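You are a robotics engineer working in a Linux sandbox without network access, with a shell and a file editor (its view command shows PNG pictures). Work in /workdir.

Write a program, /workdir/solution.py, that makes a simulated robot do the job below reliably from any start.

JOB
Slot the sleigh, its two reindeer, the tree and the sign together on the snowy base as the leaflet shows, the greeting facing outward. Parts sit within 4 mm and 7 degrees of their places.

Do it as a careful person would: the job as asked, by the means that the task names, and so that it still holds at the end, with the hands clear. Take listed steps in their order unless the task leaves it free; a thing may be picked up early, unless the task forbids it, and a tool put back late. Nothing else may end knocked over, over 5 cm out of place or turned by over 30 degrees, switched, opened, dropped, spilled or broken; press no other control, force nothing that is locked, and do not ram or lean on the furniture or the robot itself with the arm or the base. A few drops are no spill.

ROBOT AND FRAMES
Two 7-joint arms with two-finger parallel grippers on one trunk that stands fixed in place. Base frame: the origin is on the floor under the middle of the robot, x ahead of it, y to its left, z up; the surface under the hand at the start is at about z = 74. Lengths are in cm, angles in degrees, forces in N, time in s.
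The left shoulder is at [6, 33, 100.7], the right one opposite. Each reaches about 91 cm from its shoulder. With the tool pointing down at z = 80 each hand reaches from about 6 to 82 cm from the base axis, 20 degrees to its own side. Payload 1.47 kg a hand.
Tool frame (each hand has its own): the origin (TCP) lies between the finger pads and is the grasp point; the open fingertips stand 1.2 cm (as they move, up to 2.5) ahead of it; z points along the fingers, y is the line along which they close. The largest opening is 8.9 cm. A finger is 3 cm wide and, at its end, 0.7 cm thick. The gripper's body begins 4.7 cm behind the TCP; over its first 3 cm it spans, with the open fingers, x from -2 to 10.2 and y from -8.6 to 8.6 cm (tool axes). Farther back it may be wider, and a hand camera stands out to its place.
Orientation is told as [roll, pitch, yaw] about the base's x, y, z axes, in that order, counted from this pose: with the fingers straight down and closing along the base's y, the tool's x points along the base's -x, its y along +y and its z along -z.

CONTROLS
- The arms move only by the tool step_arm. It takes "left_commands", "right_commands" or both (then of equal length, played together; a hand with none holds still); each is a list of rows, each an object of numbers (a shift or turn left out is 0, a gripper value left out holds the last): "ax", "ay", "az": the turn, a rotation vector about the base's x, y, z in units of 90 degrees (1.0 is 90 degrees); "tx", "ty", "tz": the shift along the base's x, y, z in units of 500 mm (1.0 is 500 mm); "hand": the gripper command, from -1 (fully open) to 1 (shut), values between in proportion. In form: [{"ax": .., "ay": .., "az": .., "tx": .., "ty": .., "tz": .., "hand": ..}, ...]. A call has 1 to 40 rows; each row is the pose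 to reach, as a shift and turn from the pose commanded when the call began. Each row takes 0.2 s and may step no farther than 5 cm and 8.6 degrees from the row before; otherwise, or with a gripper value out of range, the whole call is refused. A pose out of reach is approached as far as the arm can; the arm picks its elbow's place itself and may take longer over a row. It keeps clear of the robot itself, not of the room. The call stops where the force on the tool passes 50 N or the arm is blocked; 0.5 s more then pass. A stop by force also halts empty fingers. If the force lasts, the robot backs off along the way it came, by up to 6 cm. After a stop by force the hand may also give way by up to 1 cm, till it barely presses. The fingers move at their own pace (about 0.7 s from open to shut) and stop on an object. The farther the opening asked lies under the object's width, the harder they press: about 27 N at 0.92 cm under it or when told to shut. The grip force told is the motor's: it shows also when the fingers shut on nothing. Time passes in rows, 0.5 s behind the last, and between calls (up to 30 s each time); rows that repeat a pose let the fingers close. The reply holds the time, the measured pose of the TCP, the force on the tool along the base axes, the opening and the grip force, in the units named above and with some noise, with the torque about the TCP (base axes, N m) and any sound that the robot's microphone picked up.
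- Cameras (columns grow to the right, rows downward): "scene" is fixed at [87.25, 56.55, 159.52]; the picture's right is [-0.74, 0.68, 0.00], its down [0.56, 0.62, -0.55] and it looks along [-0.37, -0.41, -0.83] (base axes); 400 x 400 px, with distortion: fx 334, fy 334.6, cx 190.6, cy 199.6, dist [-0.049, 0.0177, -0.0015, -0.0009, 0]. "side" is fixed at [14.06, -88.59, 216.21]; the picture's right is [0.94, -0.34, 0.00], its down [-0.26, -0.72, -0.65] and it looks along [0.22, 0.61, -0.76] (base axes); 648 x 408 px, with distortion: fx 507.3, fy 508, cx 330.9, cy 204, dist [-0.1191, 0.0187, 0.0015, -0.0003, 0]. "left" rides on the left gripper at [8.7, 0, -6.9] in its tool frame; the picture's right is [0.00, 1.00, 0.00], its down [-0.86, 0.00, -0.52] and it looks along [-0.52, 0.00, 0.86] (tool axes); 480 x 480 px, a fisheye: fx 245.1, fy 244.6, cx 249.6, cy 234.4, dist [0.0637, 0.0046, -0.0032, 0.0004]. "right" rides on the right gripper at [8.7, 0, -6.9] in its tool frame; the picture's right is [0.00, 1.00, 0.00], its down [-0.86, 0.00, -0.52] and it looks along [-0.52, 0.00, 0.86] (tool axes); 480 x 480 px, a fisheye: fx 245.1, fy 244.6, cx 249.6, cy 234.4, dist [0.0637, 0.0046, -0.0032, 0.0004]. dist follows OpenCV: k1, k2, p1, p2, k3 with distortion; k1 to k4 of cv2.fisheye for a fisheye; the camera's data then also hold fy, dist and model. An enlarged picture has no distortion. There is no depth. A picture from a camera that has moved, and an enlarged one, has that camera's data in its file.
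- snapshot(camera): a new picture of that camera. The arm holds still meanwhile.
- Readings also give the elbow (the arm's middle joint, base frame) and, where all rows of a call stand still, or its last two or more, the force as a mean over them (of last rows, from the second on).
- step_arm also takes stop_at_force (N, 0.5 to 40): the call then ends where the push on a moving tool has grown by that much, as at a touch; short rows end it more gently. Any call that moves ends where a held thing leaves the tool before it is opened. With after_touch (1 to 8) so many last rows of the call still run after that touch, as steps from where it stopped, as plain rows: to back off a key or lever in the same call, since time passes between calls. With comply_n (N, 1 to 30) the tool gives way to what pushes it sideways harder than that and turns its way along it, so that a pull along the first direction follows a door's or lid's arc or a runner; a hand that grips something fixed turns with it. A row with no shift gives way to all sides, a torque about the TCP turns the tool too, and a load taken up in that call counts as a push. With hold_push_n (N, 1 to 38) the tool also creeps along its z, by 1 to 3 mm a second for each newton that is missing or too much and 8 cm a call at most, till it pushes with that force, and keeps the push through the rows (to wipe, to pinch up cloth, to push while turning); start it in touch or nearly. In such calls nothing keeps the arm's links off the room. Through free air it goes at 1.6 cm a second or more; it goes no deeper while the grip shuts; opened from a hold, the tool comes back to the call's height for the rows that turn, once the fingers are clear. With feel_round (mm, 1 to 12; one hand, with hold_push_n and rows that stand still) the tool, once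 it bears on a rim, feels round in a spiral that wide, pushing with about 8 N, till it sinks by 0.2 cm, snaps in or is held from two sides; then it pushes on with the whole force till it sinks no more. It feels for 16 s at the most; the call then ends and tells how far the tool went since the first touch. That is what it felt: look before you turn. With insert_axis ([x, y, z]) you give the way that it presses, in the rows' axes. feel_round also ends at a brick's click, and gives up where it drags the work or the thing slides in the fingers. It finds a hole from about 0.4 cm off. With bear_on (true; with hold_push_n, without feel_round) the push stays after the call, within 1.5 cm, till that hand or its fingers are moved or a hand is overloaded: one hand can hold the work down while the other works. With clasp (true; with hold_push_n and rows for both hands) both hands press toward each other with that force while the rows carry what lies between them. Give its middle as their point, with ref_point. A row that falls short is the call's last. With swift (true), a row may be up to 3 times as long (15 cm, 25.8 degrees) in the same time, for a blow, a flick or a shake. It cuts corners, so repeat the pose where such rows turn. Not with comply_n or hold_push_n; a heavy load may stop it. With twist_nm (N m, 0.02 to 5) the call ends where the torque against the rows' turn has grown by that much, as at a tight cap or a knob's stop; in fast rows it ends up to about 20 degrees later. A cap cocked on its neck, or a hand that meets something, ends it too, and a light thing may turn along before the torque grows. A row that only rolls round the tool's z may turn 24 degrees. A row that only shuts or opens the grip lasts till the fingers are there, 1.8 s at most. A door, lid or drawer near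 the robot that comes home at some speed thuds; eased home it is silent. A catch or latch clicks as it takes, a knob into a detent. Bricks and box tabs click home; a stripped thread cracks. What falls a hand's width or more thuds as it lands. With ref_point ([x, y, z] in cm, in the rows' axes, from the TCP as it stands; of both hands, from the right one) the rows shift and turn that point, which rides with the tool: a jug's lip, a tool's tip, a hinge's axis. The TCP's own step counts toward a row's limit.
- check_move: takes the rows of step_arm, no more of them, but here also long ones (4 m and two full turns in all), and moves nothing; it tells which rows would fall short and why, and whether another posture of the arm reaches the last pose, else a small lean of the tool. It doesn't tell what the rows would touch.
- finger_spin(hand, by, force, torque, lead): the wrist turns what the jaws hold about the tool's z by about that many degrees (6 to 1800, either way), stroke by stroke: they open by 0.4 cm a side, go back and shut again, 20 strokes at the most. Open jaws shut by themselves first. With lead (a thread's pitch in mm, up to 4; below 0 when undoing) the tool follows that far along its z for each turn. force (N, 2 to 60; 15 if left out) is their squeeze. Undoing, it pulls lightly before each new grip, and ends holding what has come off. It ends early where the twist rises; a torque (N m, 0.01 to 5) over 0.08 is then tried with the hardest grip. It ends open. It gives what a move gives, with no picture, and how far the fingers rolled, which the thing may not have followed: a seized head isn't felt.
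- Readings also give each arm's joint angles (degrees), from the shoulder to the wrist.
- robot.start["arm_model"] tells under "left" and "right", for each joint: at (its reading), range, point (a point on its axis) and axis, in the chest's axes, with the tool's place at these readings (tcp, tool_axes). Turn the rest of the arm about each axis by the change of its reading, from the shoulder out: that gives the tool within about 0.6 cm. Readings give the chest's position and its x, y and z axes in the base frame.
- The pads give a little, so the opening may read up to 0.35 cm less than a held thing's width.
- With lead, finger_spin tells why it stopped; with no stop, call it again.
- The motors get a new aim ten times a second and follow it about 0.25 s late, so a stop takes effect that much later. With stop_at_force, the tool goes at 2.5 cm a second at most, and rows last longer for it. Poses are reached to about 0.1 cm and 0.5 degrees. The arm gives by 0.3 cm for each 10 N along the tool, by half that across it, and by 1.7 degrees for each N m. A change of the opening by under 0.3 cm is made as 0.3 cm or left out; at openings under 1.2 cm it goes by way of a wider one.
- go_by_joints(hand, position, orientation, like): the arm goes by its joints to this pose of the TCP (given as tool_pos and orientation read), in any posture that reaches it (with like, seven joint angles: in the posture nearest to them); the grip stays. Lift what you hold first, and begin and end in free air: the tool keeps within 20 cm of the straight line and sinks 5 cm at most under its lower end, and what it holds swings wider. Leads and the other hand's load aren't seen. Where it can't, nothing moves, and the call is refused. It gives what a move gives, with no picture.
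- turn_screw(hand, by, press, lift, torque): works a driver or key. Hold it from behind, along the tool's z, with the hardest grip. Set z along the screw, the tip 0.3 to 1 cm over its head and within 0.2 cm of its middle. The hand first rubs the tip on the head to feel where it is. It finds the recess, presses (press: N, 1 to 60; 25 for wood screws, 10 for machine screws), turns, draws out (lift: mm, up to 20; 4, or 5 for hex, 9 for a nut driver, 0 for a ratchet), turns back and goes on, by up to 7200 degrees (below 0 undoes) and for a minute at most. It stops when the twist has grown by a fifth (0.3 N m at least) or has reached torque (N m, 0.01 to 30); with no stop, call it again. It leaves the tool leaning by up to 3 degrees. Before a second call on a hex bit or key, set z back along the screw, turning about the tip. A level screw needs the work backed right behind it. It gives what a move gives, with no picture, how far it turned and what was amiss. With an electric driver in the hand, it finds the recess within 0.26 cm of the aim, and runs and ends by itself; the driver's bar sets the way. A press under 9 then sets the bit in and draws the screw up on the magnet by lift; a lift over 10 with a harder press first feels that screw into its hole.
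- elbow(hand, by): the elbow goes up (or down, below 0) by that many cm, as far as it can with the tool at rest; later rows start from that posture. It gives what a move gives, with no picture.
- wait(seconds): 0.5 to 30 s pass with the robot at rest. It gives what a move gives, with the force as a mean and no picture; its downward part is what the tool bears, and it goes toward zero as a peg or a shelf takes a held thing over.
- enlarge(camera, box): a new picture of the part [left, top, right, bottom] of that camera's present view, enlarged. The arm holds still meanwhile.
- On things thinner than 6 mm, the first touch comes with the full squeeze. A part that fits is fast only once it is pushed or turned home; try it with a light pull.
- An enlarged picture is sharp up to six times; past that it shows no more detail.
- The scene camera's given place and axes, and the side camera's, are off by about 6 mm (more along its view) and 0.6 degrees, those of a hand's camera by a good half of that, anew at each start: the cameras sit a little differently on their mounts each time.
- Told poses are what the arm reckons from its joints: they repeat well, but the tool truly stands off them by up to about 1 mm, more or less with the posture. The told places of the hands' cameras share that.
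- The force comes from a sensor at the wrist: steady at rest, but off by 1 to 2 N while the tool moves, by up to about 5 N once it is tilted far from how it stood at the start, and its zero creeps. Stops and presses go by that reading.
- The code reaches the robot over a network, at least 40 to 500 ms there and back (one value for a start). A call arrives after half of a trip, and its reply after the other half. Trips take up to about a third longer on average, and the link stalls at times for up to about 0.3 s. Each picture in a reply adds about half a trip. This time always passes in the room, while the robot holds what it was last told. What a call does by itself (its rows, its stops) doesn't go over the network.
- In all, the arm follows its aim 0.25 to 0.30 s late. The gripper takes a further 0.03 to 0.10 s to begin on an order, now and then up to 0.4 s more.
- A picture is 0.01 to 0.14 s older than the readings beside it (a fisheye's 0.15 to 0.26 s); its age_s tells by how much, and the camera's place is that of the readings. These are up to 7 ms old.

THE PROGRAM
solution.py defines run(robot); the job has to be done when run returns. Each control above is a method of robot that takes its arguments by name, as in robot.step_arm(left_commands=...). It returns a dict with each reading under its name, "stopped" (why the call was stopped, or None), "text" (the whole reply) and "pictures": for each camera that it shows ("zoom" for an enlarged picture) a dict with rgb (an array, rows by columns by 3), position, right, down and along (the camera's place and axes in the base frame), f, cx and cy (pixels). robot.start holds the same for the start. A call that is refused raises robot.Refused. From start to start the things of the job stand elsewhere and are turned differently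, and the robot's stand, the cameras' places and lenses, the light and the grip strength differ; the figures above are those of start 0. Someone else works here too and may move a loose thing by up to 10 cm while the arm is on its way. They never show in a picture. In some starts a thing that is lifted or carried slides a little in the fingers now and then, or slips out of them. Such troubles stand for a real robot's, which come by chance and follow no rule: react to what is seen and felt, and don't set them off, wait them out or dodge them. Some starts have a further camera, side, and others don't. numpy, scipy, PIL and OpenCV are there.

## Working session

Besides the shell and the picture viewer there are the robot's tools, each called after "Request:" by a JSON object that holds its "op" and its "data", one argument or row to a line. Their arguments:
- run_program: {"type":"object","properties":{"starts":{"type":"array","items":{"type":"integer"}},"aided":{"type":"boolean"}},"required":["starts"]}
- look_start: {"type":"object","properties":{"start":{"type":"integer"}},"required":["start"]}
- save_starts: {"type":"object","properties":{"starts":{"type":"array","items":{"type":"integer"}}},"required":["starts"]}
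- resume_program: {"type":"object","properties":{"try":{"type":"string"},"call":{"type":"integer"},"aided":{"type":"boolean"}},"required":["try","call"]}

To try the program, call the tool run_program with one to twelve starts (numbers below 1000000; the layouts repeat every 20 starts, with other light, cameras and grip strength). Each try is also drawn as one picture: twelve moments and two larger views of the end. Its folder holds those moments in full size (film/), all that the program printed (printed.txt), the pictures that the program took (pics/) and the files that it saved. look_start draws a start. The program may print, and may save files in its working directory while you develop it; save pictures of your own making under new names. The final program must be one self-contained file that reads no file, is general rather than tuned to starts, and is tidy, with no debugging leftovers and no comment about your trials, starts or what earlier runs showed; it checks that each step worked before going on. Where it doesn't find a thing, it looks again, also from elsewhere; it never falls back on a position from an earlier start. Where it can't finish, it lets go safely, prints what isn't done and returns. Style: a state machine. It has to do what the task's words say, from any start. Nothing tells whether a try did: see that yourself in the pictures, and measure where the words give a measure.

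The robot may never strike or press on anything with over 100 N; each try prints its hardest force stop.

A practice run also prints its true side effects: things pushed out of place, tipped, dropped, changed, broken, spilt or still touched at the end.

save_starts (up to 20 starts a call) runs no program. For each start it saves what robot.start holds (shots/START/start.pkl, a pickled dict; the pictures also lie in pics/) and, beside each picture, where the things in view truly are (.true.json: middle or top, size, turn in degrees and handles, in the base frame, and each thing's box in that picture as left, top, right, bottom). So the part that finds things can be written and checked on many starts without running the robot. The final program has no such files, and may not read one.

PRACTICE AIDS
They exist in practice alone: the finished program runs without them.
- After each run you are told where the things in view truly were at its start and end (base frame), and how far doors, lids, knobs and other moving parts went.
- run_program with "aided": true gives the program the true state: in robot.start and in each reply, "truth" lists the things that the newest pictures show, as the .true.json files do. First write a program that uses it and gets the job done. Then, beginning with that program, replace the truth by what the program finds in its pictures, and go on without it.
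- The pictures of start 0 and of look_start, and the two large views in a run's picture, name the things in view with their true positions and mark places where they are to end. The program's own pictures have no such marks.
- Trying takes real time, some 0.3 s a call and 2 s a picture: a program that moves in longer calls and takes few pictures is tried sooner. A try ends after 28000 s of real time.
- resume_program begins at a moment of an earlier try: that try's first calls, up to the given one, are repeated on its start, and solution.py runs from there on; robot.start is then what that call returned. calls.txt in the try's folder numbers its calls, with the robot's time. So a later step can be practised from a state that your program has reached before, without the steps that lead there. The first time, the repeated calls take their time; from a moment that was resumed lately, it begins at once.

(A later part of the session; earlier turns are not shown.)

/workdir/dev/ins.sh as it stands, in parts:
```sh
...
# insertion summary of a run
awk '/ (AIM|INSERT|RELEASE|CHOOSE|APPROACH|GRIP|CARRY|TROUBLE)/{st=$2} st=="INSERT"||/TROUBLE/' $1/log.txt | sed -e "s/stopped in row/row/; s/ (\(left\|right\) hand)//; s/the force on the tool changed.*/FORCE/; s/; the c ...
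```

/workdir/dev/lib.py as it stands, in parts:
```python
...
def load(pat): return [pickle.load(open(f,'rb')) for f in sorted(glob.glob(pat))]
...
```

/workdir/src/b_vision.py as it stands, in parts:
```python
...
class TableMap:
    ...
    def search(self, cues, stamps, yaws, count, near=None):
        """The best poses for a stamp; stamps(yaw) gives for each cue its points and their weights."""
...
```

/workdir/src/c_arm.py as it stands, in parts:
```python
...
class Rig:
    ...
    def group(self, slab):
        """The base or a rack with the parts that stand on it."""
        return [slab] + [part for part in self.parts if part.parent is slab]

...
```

Request:
{"op": "run_program", "data": {
  "starts": [20,22,23,24,26,27,28,29,31,32,34,10],
  "aided": true
}}

```text
start 20: the program ran to its end; ended at 902 s after 349 calls; force stops 0; side effects: sl back is still touched; picture: runs/012_start20/film.png
truly, at the start (base frame, cm): snowy base middle [53.9, 12.2, 74.8], turned -1.0 degrees; sleigh wall middle [62.7, 43.4, 80.5], turned -96.0 degrees; seat bearer middle [45.7, 50.3, 76.5], turned -96.0 degrees; sleigh wall middle [67.1, 43.0, 80.5], turned -96.0 degrees; seat bearer middle [44.7, 40.4, 76.5], turned -96.0 degrees; sleigh backrest middle [54.4, 49.5, 78.1], turned -96.0 degrees; sleigh dashboard middle [53.4, 39.5, 77.3], turned -96.0 degrees; sleigh seat middle [41.2, -14.6, 76.3], turned -104.0 degrees; short tree half middle [58.8, 49.0, 79.6], turned -96.0 degrees; tall tree half middle [57.8, 39.1, 80.3], turned -96.0 degrees; tree star middle [48.9, 38.2, 77.2], turned -96.0 degrees; greeting sign middle [50.0, 48.9, 76.8], turned -96.0 degrees; reindeer body middle [57.5, -15.0, 77.9], turned -104.0 degrees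; reindeer leg piece middle [49.7, -9.6, 78.2], turned -104.0 degrees; reindeer leg piece middle [48.0, -16.4, 78.2], turned -104.0 degrees; antler piece middle [53.0, -14.5, 77.6], turned -104.0 degrees
truly, at the end (base frame, cm): snowy base middle [42.3, 6.9, 74.8], turned -2.0 degrees; sleigh wall middle [40.4, 9.4, 79.9], turned -2.0 degrees; seat bearer middle [38.0, 7.0, 78.9], turned -92.0 degrees; sleigh wall middle [40.2, 4.4, 79.9], turned -2.0 degrees; seat bearer middle [42.0, 6.9, 78.9], turned -92.0 degrees; sleigh backrest middle [50.9, 46.9, 77.3], turned -96.0 degrees; sleigh dashboard middle [44.8, 6.8, 80.6], turned -92.0 degrees; sleigh seat middle [40.0, 7.0, 79.8], turned -2.0 degrees; short tree half middle [27.2, 8.7, 79.0], turned 178.0 degrees; tall tree half middle [27.2, 8.7, 80.6], turned -92.0 degrees; tree star middle [27.2, 8.7, 85.3], turned 178.0 degrees; greeting sign middle [49.9, 48.9, 76.8], turned -96.0 degrees; reindeer body middle [55.7, 3.4, 81.1], turned -1.0 degrees; reindeer leg piece middle [53.0, 3.5, 77.6], turned -92.0 degrees; reindeer leg piece middle [56.2, 3.4, 77.6], turned -92.0 degrees; antler piece middle [58.3, 3.4, 84.2], turned -92.0 degrees
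Trouble: the backrest slipped out
Trouble: stopped in row 8 (left hand): the force on the tool changed by as much as was asked; the commanded pose now lies on the row's line, as far along as the tool got
Not done: sign

start 22: the program ran to its end; ended at 380 s after 154 calls; force stops 0; side effects: none; picture: runs/012_start22/film.png
truly, at the start (base frame, cm): snowy base middle [60.6, 12.4, 74.8], turned 11.0 degrees; sleigh wall middle [71.5, 48.9, 80.5], turned -89.0 degrees; seat bearer middle [53.8, 53.9, 76.5], turned -89.0 degrees; sleigh wall middle [75.9, 49.0, 80.5], turned -89.0 degrees; seat bearer middle [53.9, 43.9, 76.5], turned -89.0 degrees; sleigh backrest middle [62.6, 54.0, 78.1], turned -89.0 degrees; sleigh dashboard middle [62.7, 44.0, 77.3], turned -89.0 degrees; sleigh seat middle [51.8, -15.6, 76.3], turned -100.0 degrees; short tree half middle [67.0, 54.1, 79.6], turned -89.0 degrees; tall tree half middle [67.1, 44.1, 80.3], turned -89.0 degrees; tree star middle [58.3, 42.2, 77.2], turned -89.0 degrees; greeting sign middle [58.2, 52.9, 76.8], turned -89.0 degrees; reindeer body middle [68.1, -14.7, 77.9], turned -100.0 degrees; reindeer leg piece middle [60.0, -9.9, 78.2], turned -100.0 degrees; reindeer leg piece middle [58.8, -16.8, 78.2], turned -100.0 degrees; antler piece middle [63.6, -14.6, 77.6], turned -100.0 degrees
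truly, at the end (base frame, cm): snowy base middle [47.5, 5.3, 74.8], turned -6.0 degrees; sleigh wall middle [45.7, 8.0, 79.9], turned -6.0 degrees; seat bearer middle [43.1, 5.7, 78.9], turned -95.0 degrees; sleigh wall middle [45.2, 3.0, 79.9], turned -6.0 degrees; seat bearer middle [47.1, 5.3, 78.9], turned -95.0 degrees; sleigh backrest middle [40.1, 6.0, 82.1], turned -95.0 degrees; sleigh dashboard middle [60.5, 44.0, 77.3], turned -89.0 degrees; sleigh seat middle [45.6, 5.5, 80.2], turned -7.0 degrees; short tree half middle [64.7, 54.0, 79.6], turned -89.0 degrees; tall tree half middle [64.9, 44.0, 80.3], turned -89.0 degrees; tree star middle [56.1, 42.1, 77.2], turned -89.0 degrees; greeting sign middle [55.9, 52.9, 76.8], turned -89.0 degrees; reindeer body middle [68.1, -14.7, 77.9], turned -100.0 degrees; reindeer leg piece middle [60.0, -9.9, 78.2], turned -100.0 degrees; reindeer leg piece middle [58.8, -16.8, 78.2], turned -100.0 degrees; antler piece middle [63.6, -14.6, 77.6], turned -100.0 degrees
Trouble: stopped in row 7 (left hand): the force on the tool changed by as much as was asked; the commanded pose now lies on the row's line, as far along as the tool got
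Not done: dashboard, leg, leg, leg, leg, body, body, antlers, antlers, short tree, tall tree, star, sign

start 23: the program ran to its end; ended at 772 s after 324 calls; force stops 0; side effects: none; picture: runs/012_start23/film.png
truly, at the start (base frame, cm): snowy base middle [61.8, 0.8, 74.8], turned -44.0 degrees; sleigh wall middle [65.7, 32.5, 80.5], turned -91.0 degrees; seat bearer middle [48.2, 38.1, 76.5], turned -91.0 degrees; sleigh wall middle [70.1, 32.4, 80.5], turned -91.0 degrees; seat bearer middle [48.0, 28.1, 76.5], turned -91.0 degrees; sleigh backrest middle [57.0, 37.9, 78.1], turned -91.0 degrees; sleigh dashboard middle [56.8, 27.9, 77.3], turned -91.0 degrees; sleigh seat middle [48.6, -33.5, 76.3], turned -87.0 degrees; short tree half middle [61.4, 37.8, 79.6], turned -91.0 degrees; tall tree half middle [61.2, 27.8, 80.3], turned -91.0 degrees; tree star middle [52.4, 26.2, 77.2], turned -91.0 degrees; greeting sign middle [52.6, 37.0, 76.8], turned -91.0 degrees; reindeer body middle [64.3, -29.0, 77.9], turned -87.0 degrees; reindeer leg piece middle [55.3, -26.1, 78.2], turned -87.0 degrees; reindeer leg piece middle [55.7, -33.1, 78.2], turned -87.0 degrees; antler piece middle [59.9, -29.9, 77.6], turned -87.0 degrees
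truly, at the end (base frame, cm): snowy base middle [56.4, -0.1, 74.8], turned -44.0 degrees; sleigh wall middle [56.7, 3.1, 79.9], turned -44.0 degrees; seat bearer middle [53.3, 3.0, 78.9], turned -134.0 degrees; sleigh wall middle [53.2, -0.5, 79.9], turned -44.0 degrees; seat bearer middle [56.1, 0.2, 78.9], turned -134.0 degrees; sleigh backrest middle [51.1, 5.1, 82.1], turned -134.0 degrees; sleigh dashboard middle [58.1, -1.8, 80.6], turned -134.0 degrees; sleigh seat middle [54.7, 1.6, 79.8], turned -44.0 degrees; short tree half middle [46.5, 11.5, 79.0], turned -44.0 degrees; tall tree half middle [46.5, 11.5, 80.7], turned -134.0 degrees; tree star middle [46.5, 11.5, 85.3], turned -44.0 degrees; greeting sign middle [50.9, -2.7, 76.2], turned -44.0 degrees; reindeer body middle [64.0, -11.7, 81.1], turned -44.0 degrees; reindeer leg piece middle [62.1, -9.8, 77.6], turned -134.0 degrees; reindeer leg piece middle [64.3, -12.0, 77.6], turned -134.0 degrees; antler piece middle [65.9, -13.5, 84.1], turned -134.0 degrees

start 24: the program ran to its end; ended at 929 s after 326 calls; force stops 0; side effects: none; picture: runs/012_start24/film.png
truly, at the start (base frame, cm): snowy base middle [55.9, -4.7, 74.8], turned 149.0 degrees; sleigh wall middle [54.9, 23.8, 80.5], turned -88.0 degrees; seat bearer middle [37.2, 28.5, 76.5], turned -88.0 degrees; sleigh wall middle [59.3, 23.9, 80.5], turned -88.0 degrees; seat bearer middle [37.5, 18.5, 76.5], turned -88.0 degrees; sleigh backrest middle [46.0, 28.7, 78.1], turned -88.0 degrees; sleigh dashboard middle [46.3, 18.7, 77.3], turned -88.0 degrees; sleigh seat middle [47.4, -33.4, 76.3], turned -89.0 degrees; short tree half middle [50.4, 28.8, 79.6], turned -88.0 degrees; tall tree half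 middle [50.7, 18.8, 80.3], turned -88.0 degrees; tree star middle [41.9, 16.8, 77.2], turned -88.0 degrees; greeting sign middle [41.6, 27.6, 76.8], turned -88.0 degrees; reindeer body middle [63.3, -29.5, 77.9], turned -89.0 degrees; reindeer leg piece middle [54.4, -26.3, 78.2], turned -89.0 degrees; reindeer leg piece middle [54.5, -33.3, 78.2], turned -89.0 degrees; antler piece middle [58.9, -30.2, 77.6], turned -89.0 degrees
truly, at the end (base frame, cm): snowy base middle [44.0, -4.5, 74.8], turned 147.0 degrees; sleigh wall middle [44.4, -7.7, 79.9], turned 147.0 degrees; seat bearer middle [47.7, -6.9, 78.9], turned -122.0 degrees; sleigh wall middle [47.1, -3.5, 79.9], turned 147.0 degrees; seat bearer middle [44.4, -4.7, 78.9], turned -122.0 degrees; sleigh backrest middle [50.3, -8.5, 82.1], turned -122.0 degrees; sleigh dashboard middle [42.0, -3.2, 80.6], turned -122.0 degrees; sleigh seat middle [45.9, -5.7, 80.2], turned -32.0 degrees; short tree half middle [56.1, -13.9, 79.0], turned 147.0 degrees; tall tree half middle [56.1, -13.9, 80.6], turned -123.0 degrees; tree star middle [56.1, -13.8, 85.3], turned -33.0 degrees; greeting sign middle [48.9, -0.9, 76.2], turned 148.0 degrees; reindeer body middle [34.2, 5.3, 81.1], turned 147.0 degrees; reindeer leg piece middle [36.5, 3.8, 77.6], turned -123.0 degrees; reindeer leg piece middle [33.8, 5.6, 77.6], turned -123.0 degrees; antler piece middle [32.0, 6.7, 84.1], turned -122.0 degrees
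Not done: body, antlers

start 26: the program ran to its end; ended at 824 s after 391 calls; force stops 0; side effects: none; picture: runs/012_start26/film.png
truly, at the start (base frame, cm): snowy base middle [65.3, 6.0, 74.8], turned -162.0 degrees; sleigh wall middle [75.8, 44.6, 80.5], turned -78.0 degrees; seat bearer middle [57.5, 46.0, 76.5], turned -78.0 degrees; sleigh wall middle [80.1, 45.5, 80.5], turned -78.0 degrees; seat bearer middle [59.6, 36.3, 76.5], turned -78.0 degrees; sleigh backrest middle [66.1, 47.9, 78.1], turned -78.0 degrees; sleigh dashboard middle [68.2, 38.1, 77.3], turned -78.0 degrees; sleigh seat middle [57.9, -25.8, 76.3], turned -71.0 degrees; short tree half middle [70.4, 48.8, 79.6], turned -78.0 degrees; tall tree half middle [72.5, 39.0, 80.3], turned -78.0 degrees; tree star middle [64.2, 35.4, 77.2], turned -78.0 degrees; greeting sign middle [62.0, 46.0, 76.8], turned -78.0 degrees; reindeer body middle [71.8, -17.2, 77.9], turned -71.0 degrees; reindeer leg piece middle [62.3, -16.9, 78.2], turned -71.0 degrees; reindeer leg piece middle [64.6, -23.5, 78.2], turned -71.0 degrees; antler piece middle [67.8, -19.2, 77.6], turned -71.0 degrees
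truly, at the end (base frame, cm): snowy base middle [55.5, 9.2, 74.8], turned -162.0 degrees; sleigh wall middle [58.2, 7.4, 79.9], turned -162.0 degrees; seat bearer middle [59.7, 10.5, 78.9], turned -72.0 degrees; sleigh wall middle [56.7, 12.2, 79.9], turned -162.0 degrees; seat bearer middle [55.9, 9.3, 78.9], turned -72.0 degrees; sleigh backrest middle [62.6, 11.4, 82.1], turned -72.0 degrees; sleigh dashboard middle [53.2, 8.4, 80.6], turned -72.0 degrees; sleigh seat middle [57.8, 9.9, 79.8], turned 18.0 degrees; short tree half middle [70.4, 12.5, 79.0], turned -162.0 degrees; tall tree half middle [70.4, 12.5, 80.6], turned -72.0 degrees; tree star middle [70.4, 12.5, 85.3], turned -162.0 degrees; greeting sign middle [55.8, 15.3, 76.2], turned -162.0 degrees; reindeer body middle [41.7, 7.9, 81.1], turned -163.0 degrees; reindeer leg piece middle [44.3, 8.7, 77.6], turned -72.0 degrees; reindeer leg piece middle [41.2, 7.7, 77.6], turned -72.0 degrees; antler piece middle [39.3, 7.1, 84.2], turned -73.0 degrees
Not done: antlers, antlers

start 27: the program ran to its end; ended at 373 s after 139 calls; force stops 0; side effects: sl dash is still touched; picture: runs/012_start27/film.png
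truly, at the start (base frame, cm): snowy base middle [51.3, 0.7, 74.8], turned 17.0 degrees; sleigh wall middle [65.8, 30.0, 80.5], turned -99.0 degrees; seat bearer middle [49.2, 37.8, 76.5], turned -99.0 degrees; sleigh wall middle [70.2, 29.3, 80.5], turned -99.0 degrees; seat bearer middle [47.7, 27.9, 76.5], turned -99.0 degrees; sleigh backrest middle [57.9, 36.5, 78.1], turned -99.0 degrees; sleigh dashboard middle [56.4, 26.6, 77.3], turned -99.0 degrees; sleigh seat middle [51.6, -33.5, 76.3], turned -82.0 degrees; short tree half middle [62.3, 35.8, 79.6], turned -99.0 degrees; tall tree half middle [60.7, 25.9, 80.3], turned -99.0 degrees; tree star middle [51.7, 25.5, 77.2], turned -99.0 degrees; greeting sign middle [53.4, 36.1, 76.8], turned -99.0 degrees; reindeer body middle [66.8, -27.7, 77.9], turned -82.0 degrees; reindeer leg piece middle [57.6, -25.6, 78.2], turned -82.0 degrees; reindeer leg piece middle [58.6, -32.5, 78.2], turned -82.0 degrees; antler piece middle [62.6, -28.9, 77.6], turned -82.0 degrees
truly, at the end (base frame, cm): snowy base middle [47.6, -1.8, 74.8], turned 18.0 degrees; sleigh wall middle [44.9, -0.1, 79.9], turned 18.0 degrees; seat bearer middle [43.5, -3.2, 78.9], turned -72.0 degrees; sleigh wall middle [46.5, -4.8, 79.9], turned 18.0 degrees; seat bearer middle [47.3, -2.0, 78.9], turned -72.0 degrees; sleigh backrest middle [40.6, -4.2, 82.1], turned -72.0 degrees; sleigh dashboard middle [51.5, 6.0, 89.3], turned -79.0 degrees; sleigh seat middle [45.4, -2.6, 79.8], turned 19.0 degrees; short tree half middle [62.3, 35.8, 79.6], turned -99.0 degrees; tall tree half middle [60.7, 25.9, 80.3], turned -99.0 degrees; tree star middle [51.7, 25.5, 77.2], turned -99.0 degrees; greeting sign middle [53.4, 36.1, 76.8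], turned -99.0 degrees; reindeer body middle [66.8, -27.7, 77.9], turned -82.0 degrees; reindeer leg piece middle [57.6, -25.6, 78.2], turned -82.0 degrees; reindeer leg piece middle [58.6, -32.5, 78.2], turned -82.0 degrees; antler piece middle [62.6, -28.9, 77.6], turned -82.0 degrees
Trouble: the left arm did not get there
Not done: dashboard, leg, leg, leg, leg, body, body, antlers, antlers, short tree, tall tree, star, sign

start 28: the program ran to its end; ended at 817 s after 366 calls; force stops 0; side effects: none; picture: runs/012_start28/film.png
truly, at the start (base frame, cm): snowy base middle [52.2, -3.1, 74.8], turned 163.0 degrees; sleigh wall middle [71.8, 30.9, 80.5], turned -93.0 degrees; seat bearer middle [54.5, 36.8, 76.5], turned -93.0 degrees; sleigh wall middle [76.2, 30.7, 80.5], turned -93.0 degrees; seat bearer middle [54.1, 26.8, 76.5], turned -93.0 degrees; sleigh backrest middle [63.3, 36.4, 78.1], turned -93.0 degrees; sleigh dashboard middle [62.8, 26.4, 77.3], turned -93.0 degrees; sleigh seat middle [42.3, -35.8, 76.3], turned -85.0 degrees; short tree half middle [67.7, 36.2, 79.6], turned -93.0 degrees; tall tree half middle [67.2, 26.2, 80.3], turned -93.0 degrees; tree star middle [58.4, 24.8, 77.2], turned -93.0 degrees; greeting sign middle [58.8, 35.6, 76.8], turned -93.0 degrees; reindeer body middle [57.8, -30.7, 77.9], turned -85.0 degrees; reindeer leg piece middle [48.7, -28.2, 78.2], turned -85.0 degrees; reindeer leg piece middle [49.4, -35.1, 78.2], turned -85.0 degrees; antler piece middle [53.5, -31.7, 77.6], turned -85.0 degrees
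truly, at the end (base frame, cm): snowy base middle [46.3, -1.0, 74.8], turned 164.0 degrees; sleigh wall middle [47.6, -3.9, 79.9], turned 164.0 degrees; sleigh wall middle [48.9, 0.9, 79.9], turned 164.0 degrees; seat bearer middle [46.7, -1.1, 78.9], turned -106.0 degrees; sleigh backrest middle [53.4, -3.0, 82.1], turned -106.0 degrees; sleigh dashboard middle [44.0, -0.3, 80.6], turned -106.0 degrees; sleigh seat middle [48.6, -1.6, 79.8], turned -16.0 degrees; short tree half middle [60.5, -6.5, 79.0], turned 164.0 degrees; tall tree half middle [60.5, -6.5, 80.6], turned -106.0 degrees; tree star middle [60.5, -6.5, 85.3], turned 164.0 degrees; greeting sign middle [58.9, 35.7, 76.8], turned -93.0 degrees; reindeer body middle [34.1, 5.6, 81.1], turned 164.0 degrees; reindeer leg piece middle [36.8, 4.9, 77.6], turned -106.0 degrees; reindeer leg piece middle [33.7, 5.8, 77.6], turned -106.0 degrees; antler piece middle [31.7, 6.3, 84.2], turned -106.0 degrees; reindeer body middle [31.1, 0.1, 81.1], turned 164.0 degrees
Not done: sign

start 29: the program ran to its end; ended at 316 s after 121 calls; force stops 0; side effects: sl seat is still touched; picture: runs/012_start29/film.png
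truly, at the start (base frame, cm): snowy base middle [59.3, 12.9, 74.8], turned 19.0 degrees; sleigh wall middle [65.2, 48.4, 80.5], turned -58.0 degrees; seat bearer middle [47.5, 43.5, 76.5], turned -58.0 degrees; sleigh wall middle [69.0, 50.7, 80.5], turned -58.0 degrees; seat bearer middle [52.8, 35.0, 76.5], turned -58.0 degrees; sleigh backrest middle [55.0, 48.2, 78.1], turned -58.0 degrees; sleigh dashboard middle [60.3, 39.7, 77.3], turned -58.0 degrees; sleigh seat middle [59.7, -19.5, 76.3], turned -93.0 degrees; short tree half middle [58.8, 50.5, 79.6], turned -58.0 degrees; tall tree half middle [64.0, 42.0, 80.3], turned -58.0 degrees; tree star middle [57.5, 35.8, 77.2], turned -58.0 degrees; greeting sign middle [51.8, 45.0, 76.8], turned -58.0 degrees; reindeer body middle [75.8, -16.7, 77.9], turned -93.0 degrees; reindeer leg piece middle [67.2, -12.9, 78.2], turned -93.0 degrees; reindeer leg piece middle [66.8, -19.9, 78.2], turned -93.0 degrees; antler piece middle [71.4, -17.1, 77.6], turned -93.0 degrees
truly, at the end (base frame, cm): snowy base middle [47.3, 1.4, 74.8], turned 7.0 degrees; sleigh wall middle [45.0, 3.6, 79.9], turned 7.0 degrees; seat bearer middle [42.9, 0.8, 78.9], turned -83.0 degrees; sleigh wall middle [45.6, -1.4, 79.9], turned 7.0 degrees; seat bearer middle [46.9, 1.3, 78.9], turned -83.0 degrees; sleigh backrest middle [55.0, 48.2, 78.1], turned -58.0 degrees; sleigh dashboard middle [60.2, 39.6, 77.3], turned -58.0 degrees; sleigh seat middle [44.9, 1.0, 79.8], turned 7.0 degrees; short tree half middle [58.7, 50.5, 79.6], turned -58.0 degrees; tall tree half middle [64.0, 41.9, 80.3], turned -58.0 degrees; tree star middle [57.4, 35.8, 77.2], turned -58.0 degrees; greeting sign middle [51.8, 45.0, 76.8], turned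 -58.0 degrees; reindeer body middle [75.8, -16.7, 77.9], turned -93.0 degrees; reindeer leg piece middle [67.2, -12.9, 78.2], turned -93.0 degrees; reindeer leg piece middle [66.8, -19.9, 78.2], turned -93.0 degrees; antler piece middle [71.4, -17.1, 77.6], turned -93.0 degrees
Trouble: stopped in row 9 (left hand): the force on the tool changed by as much as was asked; the commanded pose now lies on the row's line, as far along as the tool got
Not done: backrest, dashboard, leg, leg, leg, leg, body, body, antlers, antlers, short tree, tall tree, star, sign

start 31: the program ran to its end; ended at 380 s after 156 calls; force stops 0; side effects: sl dash is still touched; picture: runs/012_start31/film.png
truly, at the start (base frame, cm): snowy base middle [58.5, 8.0, 74.8], turned 27.0 degrees; sleigh wall middle [73.8, 37.7, 80.5], turned -84.0 degrees; seat bearer middle [55.7, 41.1, 76.5], turned -84.0 degrees; sleigh wall middle [78.1, 38.2, 80.5], turned -84.0 degrees; seat bearer middle [56.7, 31.2, 76.5], turned -84.0 degrees; sleigh backrest middle [64.5, 42.0, 78.1], turned -84.0 degrees; sleigh dashboard middle [65.5, 32.1, 77.3], turned -84.0 degrees; sleigh seat middle [58.6, -26.4, 76.3], turned -88.0 degrees; short tree half middle [68.9, 42.5, 79.6], turned -84.0 degrees; tall tree half middle [69.9, 32.5, 80.3], turned -84.0 degrees; tree star middle [61.3, 29.9, 77.2], turned -84.0 degrees; greeting sign middle [60.2, 40.6, 76.8], turned -84.0 degrees; reindeer body middle [74.4, -22.2, 77.9], turned -88.0 degrees; reindeer leg piece middle [65.5, -19.2, 78.2], turned -88.0 degrees; reindeer leg piece middle [65.7, -26.2, 78.2], turned -88.0 degrees; antler piece middle [70.0, -23.1, 77.6], turned -88.0 degrees
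truly, at the end (base frame, cm): snowy base middle [48.1, -4.2, 74.8], turned 29.0 degrees; sleigh wall middle [45.1, -3.0, 79.9], turned 29.0 degrees; seat bearer middle [44.2, -6.3, 78.9], turned -61.0 degrees; sleigh wall middle [47.5, -7.4, 79.9], turned 29.0 degrees; seat bearer middle [47.7, -4.4, 78.9], turned -61.0 degrees; sleigh backrest middle [41.6, -7.8, 82.1], turned -61.0 degrees; sleigh dashboard middle [54.2, 8.5, 89.3], turned -69.0 degrees; sleigh seat middle [45.9, -5.4, 79.8], turned 29.0 degrees; short tree half middle [66.0, 42.5, 79.6], turned -84.0 degrees; tall tree half middle [67.0, 32.5, 80.3], turned -84.0 degrees; tree star middle [58.4, 29.9, 77.2], turned -84.0 degrees; greeting sign middle [57.4, 40.6, 76.8], turned -84.0 degrees; reindeer body middle [74.4, -22.2, 77.9], turned -88.0 degrees; reindeer leg piece middle [65.5, -19.2, 78.2], turned -88.0 degrees; reindeer leg piece middle [65.7, -26.2, 78.2], turned -88.0 degrees; antler piece middle [70.0, -23.1, 77.6], turned -88.0 degrees
Trouble: the left arm did not get there
Not done: dashboard, leg, leg, leg, leg, body, body, antlers, antlers, short tree, tall tree, star, sign

start 32: the program ran to its end; ended at 773 s after 309 calls; force stops 0; side effects: none; picture: runs/012_start32/film.png
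truly, at the start (base frame, cm): snowy base middle [61.0, 14.2, 74.8], turned 96.0 degrees; sleigh wall middle [66.0, 48.5, 80.5], turned -80.0 degrees; seat bearer middle [47.8, 50.5, 76.5], turned -80.0 degrees; sleigh wall middle [70.3, 49.3, 80.5], turned -80.0 degrees; seat bearer middle [49.5, 40.6, 76.5], turned -80.0 degrees; sleigh backrest middle [56.4, 52.1, 78.1], turned -80.0 degrees; sleigh dashboard middle [58.2, 42.2, 77.3], turned -80.0 degrees; sleigh seat middle [56.3, -18.5, 76.3], turned -93.0 degrees; short tree half middle [60.8, 52.8, 79.6], turned -80.0 degrees; tall tree half middle [62.5, 43.0, 80.3], turned -80.0 degrees; tree star middle [54.2, 39.7, 77.2], turned -80.0 degrees; greeting sign middle [52.3, 50.3, 76.8], turned -80.0 degrees; reindeer body middle [72.4, -15.6, 77.9], turned -93.0 degrees; reindeer leg piece middle [63.7, -11.9, 78.2], turned -93.0 degrees; reindeer leg piece middle [63.4, -18.9, 78.2], turned -93.0 degrees; antler piece middle [67.9, -16.1, 77.6], turned -93.0 degrees
truly, at the end (base frame, cm): snowy base middle [41.0, 12.0, 74.8], turned 108.0 degrees; sleigh wall middle [39.3, 9.2, 79.9], turned 108.0 degrees; seat bearer middle [42.4, 7.8, 78.9], turned -162.0 degrees; sleigh wall middle [44.0, 10.8, 79.9], turned 108.0 degrees; seat bearer middle [51.8, 41.0, 75.5], turned -78.0 degrees; sleigh backrest middle [43.3, 4.9, 82.1], turned -162.0 degrees; sleigh dashboard middle [40.3, 14.2, 80.6], turned -162.0 degrees; sleigh seat middle [56.3, -18.5, 76.3], turned -93.0 degrees; short tree half middle [44.4, -3.0, 79.0], turned -72.0 degrees; tall tree half middle [44.4, -3.0, 80.6], turned -162.0 degrees; tree star middle [44.4, -3.0, 85.3], turned -72.0 degrees; greeting sign middle [47.1, 11.6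, 76.2], turned 108.0 degrees; reindeer body middle [39.8, 25.5, 81.1], turned 108.0 degrees; reindeer leg piece middle [40.6, 23.1, 77.6], turned 18.0 degrees; reindeer leg piece middle [39.6, 26.1, 77.6], turned 18.0 degrees; antler piece middle [39.1, 27.8, 84.3], turned 18.0 degrees
Trouble: the bearer slipped out
Trouble: the leg slipped out
Not done: bearer, seat, leg, body, antlers

start 34: the program ran to its end; ended at 969 s after 365 calls; force stops 0; side effects: none; picture: runs/012_start34/film.png
truly, at the start (base frame, cm): snowy base middle [55.4, -6.2, 74.8], turned 147.0 degrees; sleigh wall middle [63.7, 27.3, 80.5], turned -90.0 degrees; seat bearer middle [46.0, 32.4, 76.5], turned -90.0 degrees; sleigh wall middle [68.1, 27.3, 80.5], turned -90.0 degrees; seat bearer middle [46.1, 22.4, 76.5], turned -90.0 degrees; sleigh backrest middle [54.8, 32.4, 78.1], turned -90.0 degrees; sleigh dashboard middle [54.9, 22.4, 77.3], turned -90.0 degrees; sleigh seat middle [56.2, -39.5, 76.3], turned -89.0 degrees; short tree half middle [59.2, 32.5, 79.6], turned -90.0 degrees; tall tree half middle [59.3, 22.5, 80.3], turned -90.0 degrees; tree star middle [50.5, 20.6, 77.2], turned -90.0 degrees; greeting sign middle [50.4, 31.4, 76.8], turned -90.0 degrees; reindeer body middle [72.0, -35.4, 77.9], turned -89.0 degrees; reindeer leg piece middle [63.1, -32.3, 78.2], turned -89.0 degrees; reindeer leg piece middle [63.3, -39.3, 78.2], turned -89.0 degrees; antler piece middle [67.6, -36.2, 77.6], turned -89.0 degrees
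truly, at the end (base frame, cm): snowy base middle [46.4, 1.2, 74.8], turned 143.0 degrees; sleigh wall middle [46.6, -2.0, 79.9], turned 143.0 degrees; seat bearer middle [50.0, -1.4, 78.9], turned -127.0 degrees; sleigh wall middle [49.5, 2.0, 79.9], turned 143.0 degrees; seat bearer middle [46.8, 1.0, 78.9], turned -127.0 degrees; sleigh backrest middle [52.4, -3.2, 82.1], turned -127.0 degrees; sleigh dashboard middle [44.5, 2.7, 80.6], turned -126.0 degrees; sleigh seat middle [48.4, -0.2, 79.8], turned -36.0 degrees; short tree half middle [57.8, -9.0, 79.0], turned 143.0 degrees; tall tree half middle [57.8, -9.0, 80.6], turned -127.0 degrees; tree star middle [57.8, -9.0, 85.3], turned -36.0 degrees; greeting sign middle [51.6, 4.5, 76.2], turned 143.0 degrees; reindeer body middle [37.6, 11.6, 81.1], turned 143.0 degrees; reindeer leg piece middle [39.6, 10.0, 77.6], turned -127.0 degrees; reindeer leg piece middle [37.1, 12.0, 77.6], turned 53.0 degrees; antler piece middle [35.7, 13.0, 84.3], turned 53.0 degrees
Trouble: the antlers slipped out
Not done: antlers

start 10: the program ran to its end; ended at 1033 s after 353 calls; force stops 0; side effects: none; picture: runs/012_start10/film.png
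truly, at the start (base frame, cm): snowy base middle [52.1, 11.0, 74.8], turned -147.0 degrees; sleigh wall middle [66.9, 41.6, 80.5], turned -111.0 degrees; seat bearer middle [52.5, 52.9, 76.5], turned -111.0 degrees; sleigh wall middle [71.0, 40.0, 80.5], turned -111.0 degrees; seat bearer middle [48.8, 43.6, 76.5], turned -111.0 degrees; sleigh backrest middle [60.6, 49.6, 78.1], turned -111.0 degrees; sleigh dashboard middle [57.0, 40.3, 77.3], turned -111.0 degrees; sleigh seat middle [53.2, -25.6, 76.3], turned -86.0 degrees; short tree half middle [64.7, 48.0, 79.6], turned -111.0 degrees; tall tree half middle [61.1, 38.7, 80.3], turned -111.0 degrees; tree star middle [52.2, 40.3, 77.2], turned -111.0 degrees; greeting sign middle [56.2, 50.3, 76.8], turned -111.0 degrees; reindeer body middle [68.8, -20.9, 77.9], turned -86.0 degrees; reindeer leg piece middle [59.8, -18.1, 78.2], turned -86.0 degrees; reindeer leg piece middle [60.3, -25.1, 78.2], turned -86.0 degrees; antler piece middle [64.5, -21.8, 77.6], turned -86.0 degrees
truly, at the end (base frame, cm): snowy base middle [51.7, 11.2, 74.8], turned -146.0 degrees; sleigh wall middle [54.8, 10.3, 79.9], turned -146.0 degrees; seat bearer middle [55.4, 13.7, 78.9], turned 124.0 degrees; sleigh wall middle [52.0, 14.4, 79.9], turned -146.0 degrees; seat bearer middle [52.0, 11.4, 78.9], turned 124.0 degrees; sleigh backrest middle [57.8, 15.5, 83.8], turned 124.0 degrees; sleigh dashboard middle [49.7, 9.9, 80.6], turned 124.0 degrees; sleigh seat middle [53.7, 12.5, 79.8], turned 34.0 degrees; short tree half middle [65.3, 47.7, 80.1], turned -111.0 degrees; tall tree half middle [61.0, 38.7, 80.3], turned -111.0 degrees; tree star middle [52.2, 40.3, 77.2], turned -111.0 degrees; greeting sign middle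 [50.4, 17.2, 76.2], turned -146.0 degrees; reindeer body middle [39.0, 6.5, 81.0], turned -146.0 degrees; reindeer leg piece middle [41.2, 7.8, 77.6], turned -56.0 degrees; reindeer leg piece middle [38.5, 6.1, 77.6], turned -56.0 degrees; antler piece middle [35.2, 11.4, 74.1], turned 91.0 degrees
Trouble: the short tree slipped out
Not done: backrest, antlers, antlers, short tree, tall tree, star
```

```bash
cd /workdir; ls runs | tail -13; for d in runs/012_*; do echo "== $d"; grep -n "TROUBLE\|SEEK\|SKIP\|heard\|GIVE" $d/log.txt | sed -e 's/; the commanded.*//' | cut -c1-170; done
```

```text
011_start6
012_start10
012_start20
012_start22
012_start23
012_start24
012_start26
012_start27
012_start28
012_start29
012_start31
012_start32
012_start34
== runs/012_start10
250: 414.2 SEEK ('backrest', 5)
261: 434.1 SKIP ('backrest', 5)
526: 877.3    right 7  [31.27  1.23 90.9 ] j7 -72 w 1.3 F [-0.5  0.2 -0.1]  ['heard: thud, thud, thud']
531: 877.3 SEEK ('antlers', 13)
543: 899.3 SKIP ('antlers', 13)
573: 929.2 SEEK ('antlers', 14)
585: 951.5 SKIP ('antlers', 14)
600: 978.1    left 17  [64.68 45.51 94.6 ] j7 47 w 0.0 F [-0.5 -0.2  1.3]  ['heard: thud', 'stopped in row 8 (left hand): the held thing left the tool
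601: 978.1 TROUBLE the short tree slipped out
602: 978.1 SEEK ('short tree', 15)
613: 994.3 SKIP ('short tree', 15)
615: 994.3 SKIP ('tall tree', 16)
617: 994.3 SKIP ('star', 17)
== runs/012_start20
244: 344.1    left 22  [49.85 39.38 92.95] j7 -54 w 0.0 F [-0.1 -0.1  0.3]  ['heard: thud', 'stopped in row 10 (left hand): the held thing left the tool
245: 344.1 TROUBLE the backrest slipped out
246: 344.1 SEEK ('backrest', 5)
258: 365.4 SKIP ('backrest', 5)
540: 764.3 SEEK ('antlers', 14)
552: 784.9 SKIP ('antlers', 14)
650: 902.0 TROUBLE stopped in row 8 (left hand): the force on the tool changed by as much as was asked
651: 902.0 GIVE_UP ('sign', 18)
== runs/012_start22
231: 313.5 SEEK ('seat', 4)
242: 330.8 SKIP ('seat', 4)
279: 379.7 TROUBLE stopped in row 7 (left hand): the force on the tool changed by as much as was asked
281: 379.7 GIVE_UP ('dashboard', 6)
== runs/012_start23
== runs/012_start24
453: 682.2 SEEK ('body', 12)
464: 698.4 SKIP ('body', 12)
495: 729.5 SKIP ('antlers', 14)
== runs/012_start26
509: 585.3 SEEK ('antlers', 13)
521: 603.5 SKIP ('antlers', 13)
550: 628.6 SEEK ('antlers', 14)
562: 647.2 SKIP ('antlers', 14)
== runs/012_start27
261: 373.2 TROUBLE the left arm did not get there
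262: 373.2 GIVE_UP ('dashboard', 6)
== runs/012_start28
485: 613.0 SEEK ('antlers', 13)
496: 629.8 SKIP ('antlers', 13)
525: 656.9 SEEK ('antlers', 14)
536: 674.1 SKIP ('antlers', 14)
727: 816.3 GIVE_UP ('sign', 18)
== runs/012_start29
225: 315.7 TROUBLE stopped in row 9 (left hand): the force on the tool changed by as much as was asked
227: 315.7 GIVE_UP ('backrest', 5)
== runs/012_start31
284: 379.5 TROUBLE the left arm did not get there
285: 379.5 GIVE_UP ('dashboard', 6)
== runs/012_start32
201: 297.4 TROUBLE the bearer slipped out
202: 297.4 SEEK ('bearer', 3)
213: 311.6 SKIP ('bearer', 3)
215: 311.6 SKIP ('seat', 4)
371: 503.5    right 26  [ 58.69 -12.88  91.64] j7 60 w 0.0 F [-0.3 -0.1 -0.3]  ['heard: thud', 'stopped in row 11 (right hand): the held thing left the tool
372: 503.5 TROUBLE the leg slipped out
373: 503.5 SEEK ('leg', 10)
384: 517.9 SKIP ('leg', 10)
418: 558.4 SKIP ('body', 12)
449: 593.7 SKIP ('antlers', 14)
== runs/012_start34
540: 790.8    right 32  [ 66.46 -25.21  92.84] j7 70 w 0.0 F [ 0.1  0.3 -0.3]  ['heard: thud, thud, thud', 'stopped in row 12 (right hand): the held thing left the tool
541: 790.8 TROUBLE the antlers slipped out
542: 790.8 SEEK ('antlers', 14)
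553: 806.2 SKIP ('antlers', 14)
```

```bash
cd /workdir; for d in runs/012_*; do echo "== $d"; awk '/ (AIM|INSERT|RELEASE|CHOOSE|APPROACH|GRIP|CARRY|SEEK|DRAW_BASE|DRAW_RACK)/{st=$2} /TRUE/ && (st=="CARRY"||st=="AIM"){print st,$0}' $d/log.txt | python3 -c "
import sys,re
n=0
for l in sys.stdin:
    m=re.search(r'\[([^\]]*)\]',l); v=[float(x) for x in m.group(1).split()]
    mm=max(abs(x) for x in v); n+=1
    if .25<mm<3: print(' '.join(l.split())[:150])
print(n,'lines')"; done
```

```text
== runs/012_start10
CARRY 315.8 TRUE backrest [ 0. -0. -0.3] [58.3, 15.1, 89.8] 123.0 90 [86.9, 92.6] model 87.3 92.9
AIM 318.1 TRUE backrest [ 0. -0.1 -0.4] [58.3, 15.1, 86.6] 123.0 90 [83.8, 89.4] model 84.2 89.7
CARRY 547.9 TRUE leg [ 0.1 0. -1.1] [38.1, 5.6, 89.1] -57.0 90 [86.3, 92.0] model 87.4 93.1
AIM 551.1 TRUE leg [ 0.1 -0. -1.1] [38.1, 5.6, 78.4] -57.0 90 [75.5, 81.2] model 76.6 82.3
AIM 582.2 TRUE leg [ 0.1 0. -1.2] [38.2, 5.7, 78.6] -56.0 90 [75.7, 81.5] model 76.9 82.6
CARRY 781.9 TRUE antlers [ 0. -0. -0.9] [37.0, 5.2, 88.7] -57.0 90 [86.2, 91.2] model 87.3 91.8
AIM 784.2 TRUE antlers [ 0. 0. -0.8] [37.0, 5.1, 85.9] -57.0 90 [83.4, 88.4] model 84.5 89.0
AIM 830.1 TRUE antlers [-0. 0. -0.7] [36.9, 5.0, 86.0] -56.0 90 [83.5, 88.4] model 84.5 89.0
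35 lines
== runs/012_start20
AIM 111.2 TRUE wall [ 0.1 -0.1 -0.5] [51.9, 14.7, 81.2] -2.0 90 [76.1, 86.4] model 76.6 86.9
AIM 627.6 TRUE body [-0. -0. -0.3] [55.4, 3.5, 83.6] -2.0 90 [80.8, 86.5] model 81.3 86.5
35 lines
== runs/012_start22
12 lines
== runs/012_start23
38 lines
== runs/012_start24
CARRY 121.4 TRUE wall [-0.1 -0.1 -1.3] [56.4, -7.9, 91.5] 149.0 90 [86.4, 96.7] model 87.6 97.9
AIM 124.7 TRUE wall [-0. -0.1 -1.6] [56.4, -7.9, 80.3] 149.0 90 [75.2, 85.5] model 76.7 87.0
AIM 166.6 TRUE wall [-0. -0. -0.5] [56.4, -7.8, 81.5] 150.0 90 [76.3, 86.6] model 76.9 87.2
CARRY 756.8 TRUE short tree [ 0. -0.1 -0.5] [55.3, -14.4, 92.4] 146.0 90 [88.1, 96.7] model 88.6 97.1
AIM 760.3 TRUE short tree [ 0.1 -0.1 -0.3] [55.0, -14.6, 80.5] 145.0 90 [76.2, 84.7] model 76.6 85.1
37 lines
== runs/012_start26
38 lines
== runs/012_start27
12 lines
== runs/012_start28
CARRY 359.7 TRUE dashboard [0.3 0. 0. ] [43.9, -0.5, 89.3] -106.0 90 [87.3, 91.2] model 87.3 91.3
36 lines
== runs/012_start29
10 lines
== runs/012_start31
12 lines
== runs/012_start32
AIM 216.3 TRUE wall [-0. -0. -0.3] [44.8, 10.3, 81.4] 109.0 90 [76.2, 86.6] model 76.6 86.9
CARRY 657.0 TRUE tall tree [-0. -0. -0.4] [44.3, -2.9, 93.0] -162.0 90 [88.0, 98.0] model 88.4 98.4
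AIM 659.3 TRUE tall tree [-0. 0. -0.5] [44.3, -2.9, 88.7] -162.0 90 [83.7, 93.7] model 84.2 94.2
28 lines
== runs/012_start34
CARRY 582.0 TRUE body [-0.1 0. -1.4] [37.5, 11.1, 88.5] 144.0 90 [85.6, 91.4] model 87.3 92.5
AIM 584.7 TRUE body [-0. 0. -1.4] [37.5, 11.1, 82.5] 144.0 90 [79.6, 85.5] model 81.3 86.5
AIM 623.4 TRUE body [ 0. -0. -0.3] [37.5, 11.1, 83.7] 144.0 90 [80.9, 86.5] model 81.4 86.6
37 lines
```

```bash
cd /workdir; for s in 10 20 32 34; do d=runs/012_start$s; echo "== $d"; awk '/ (AIM|INSERT|RELEASE|CHOOSE|APPROACH|GRIP|CARRY|SEEK|DRAW_BASE|DRAW_RACK)/{st=$2} st=="SEEK" && /SEEK|TRUE|fit/' $d/log.txt | tr -s ' ' | cut -c1-150 | awk '!/TRUE/ || !seen[$3 $7 $8]++'; done
```

```text
== runs/012_start10
 414.2 SEEK ('backrest', 5)
 421.2 TRUE backrest [33.5 9.6 5.7] [57.4, 14.9, 83.8] 123.0 90 [81.0, 86.7] model 75.3 80.9
 434.1 fit [38, 39, 40, 41] backrest 1 x [0. 0.] sp [0.5 0.1] share 0.00 0 sup [0. 0.] 0.0s
 877.3 SEEK ('antlers', 13)
 886.4 TRUE antlers [-35.3 -26.8 -3.5] [35.2, 11.4, 74.1] 91.0 0 [74.0, 74.3] model 75.3 79.8
 899.3 fit [77, 78, 79, 80] antlers 1 x [ 0.08 -0.01] sp [0.2 0.09] share 0.05 143 sup [0.05 0.07] 0.1s
 929.2 SEEK ('antlers', 14)
 951.5 fit [86, 87, 88, 89] antlers 1 x [-0.15 0.03] sp [0.27 0.1 ] share 0.05 78 sup [0.02 0.1 ] 0.0s
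 978.1 SEEK ('short tree', 15)
 981.4 TRUE short tree [0.1 0.7 0.5] [65.3, 47.7, 80.1] -111.0 80 [75.9, 84.3] model 75.3 83.8
 994.3 fit [92, 93, 94, 95] short tree 1 x [-0.17 0.29] sp [0.01 0.01] share 0.33 1069 sup [0.36 0.29] 0.1s
== runs/012_start20
 344.1 SEEK ('backrest', 5)
 353.1 TRUE backrest [ 2.8 -3. -0.8] [51.1, 47.0, 77.3] -96.0 137 [75.3, 79.3] model 75.4 80.9
 365.4 fit [38, 39, 40, 41] backrest 1 x [-0.18 0.07] sp [0.03 0.01] share 0.14 746 sup [0.12 0.14] 0.1s
 764.3 SEEK ('antlers', 14)
 772.6 TRUE antlers [-15.6 -8.1 6.6] [58.3, 3.4, 84.2] -92.0 87 [81.9, 86.5] model 75.3 79.8
 784.9 fit [80, 81, 82, 83] antlers 1 x [ 1.69 -0.01] sp [0.1 0.02] share 0.30 280 sup [0.1 0.52] 0.1s
== runs/012_start32
 297.4 SEEK ('bearer', 3)
 299.4 TRUE bearer [ 0.1 2.4 -0.9] [51.9, 41.0, 75.5] -78.0 180 [75.3, 75.6] model 75.3 77.6
 311.6 fit [32, 33, 34, 35] bearer 1 x [-0.06 -0.16] sp [0.03 0.01] share 0.50 551 sup [0.25 0.56] 0.1s
 503.5 SEEK ('leg', 10)
 505.7 TRUE leg [-47.8 -29.1 -0.6] [40.6, 23.1, 77.6] 18.0 90 [74.8, 80.5] model 75.3 81.0
 517.9 fit [58, 59, 60, 61] leg 1 x [ 1.87 -0.05] sp [0.03 0.01] share 0.22 650 sup [0.06 0.3 ] 0.1s
== runs/012_start34
 790.8 SEEK ('antlers', 14)
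 793.5 TRUE antlers [-47. -37.9 6.8] [35.7, 13.0, 84.3] 53.0 90 [82.0, 86.5] model 75.3 79.8
 806.2 fit [77, 78, 79, 80] antlers 1 x [2.35 0.04] sp [0.06 0.01] share 0.35 744 sup [0.02 0.6 ] 0.1s
```

```bash
cd /workdir; export PYTHONDONTWRITEBYTECODE=1; cat > dev/raw.py <<'E'
import sys,pickle,cv2,numpy as np
# raw.py run:n,n,n ... [cols=4] [k=1]
ims=[]; opt=dict(cols=4,k=1.,g=.75)
for a in sys.argv[1:]:
    if '=' in a: opt[a.split('=')[0]]=float(a.split('=')[1])
for a in sys.argv[1:]:
    if '=' in a: continue
    run,ns=a.split(':')
    for n in ns.split(','):
        r=pickle.load(open(f'/workdir/runs/{run}/v{int(n):03d}.pkl','rb')); im=cv2.imdecode(r['pic']['png'],1)
        im=cv2.resize(((im/255.)**opt['g']*255).astype(np.uint8),(int(480*opt['k']),)*2,interpolation=cv2.INTER_CUBIC)
        cv2.putText(im,'%s %s %s %s'%(run[-4:],n,r['state'],r['part']),(5,16),0,.5,(255,0,255),1); ims.append(im)
c=int(opt['cols'])
while len(ims)%c: ims.append(ims[0]*0)
cv2.imwrite('/workdir/tmp/s.png',np.vstack([np.hstack(ims[i:i+c]) for i in range(0,len(ims),c)])[...,::-1])
E
python dev/raw.py 012_start10:92,93,94,95 012_start20:38,39,40,41 012_start32:32,33,34,35 k=.9; cp tmp/s.png tmp/s1.png; python dev/raw.py 012_start32:58,59,60,61 012_start34:77,78,79,80 012_start10:77,78,79,80 k=.9
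```

```text
(no output)
```

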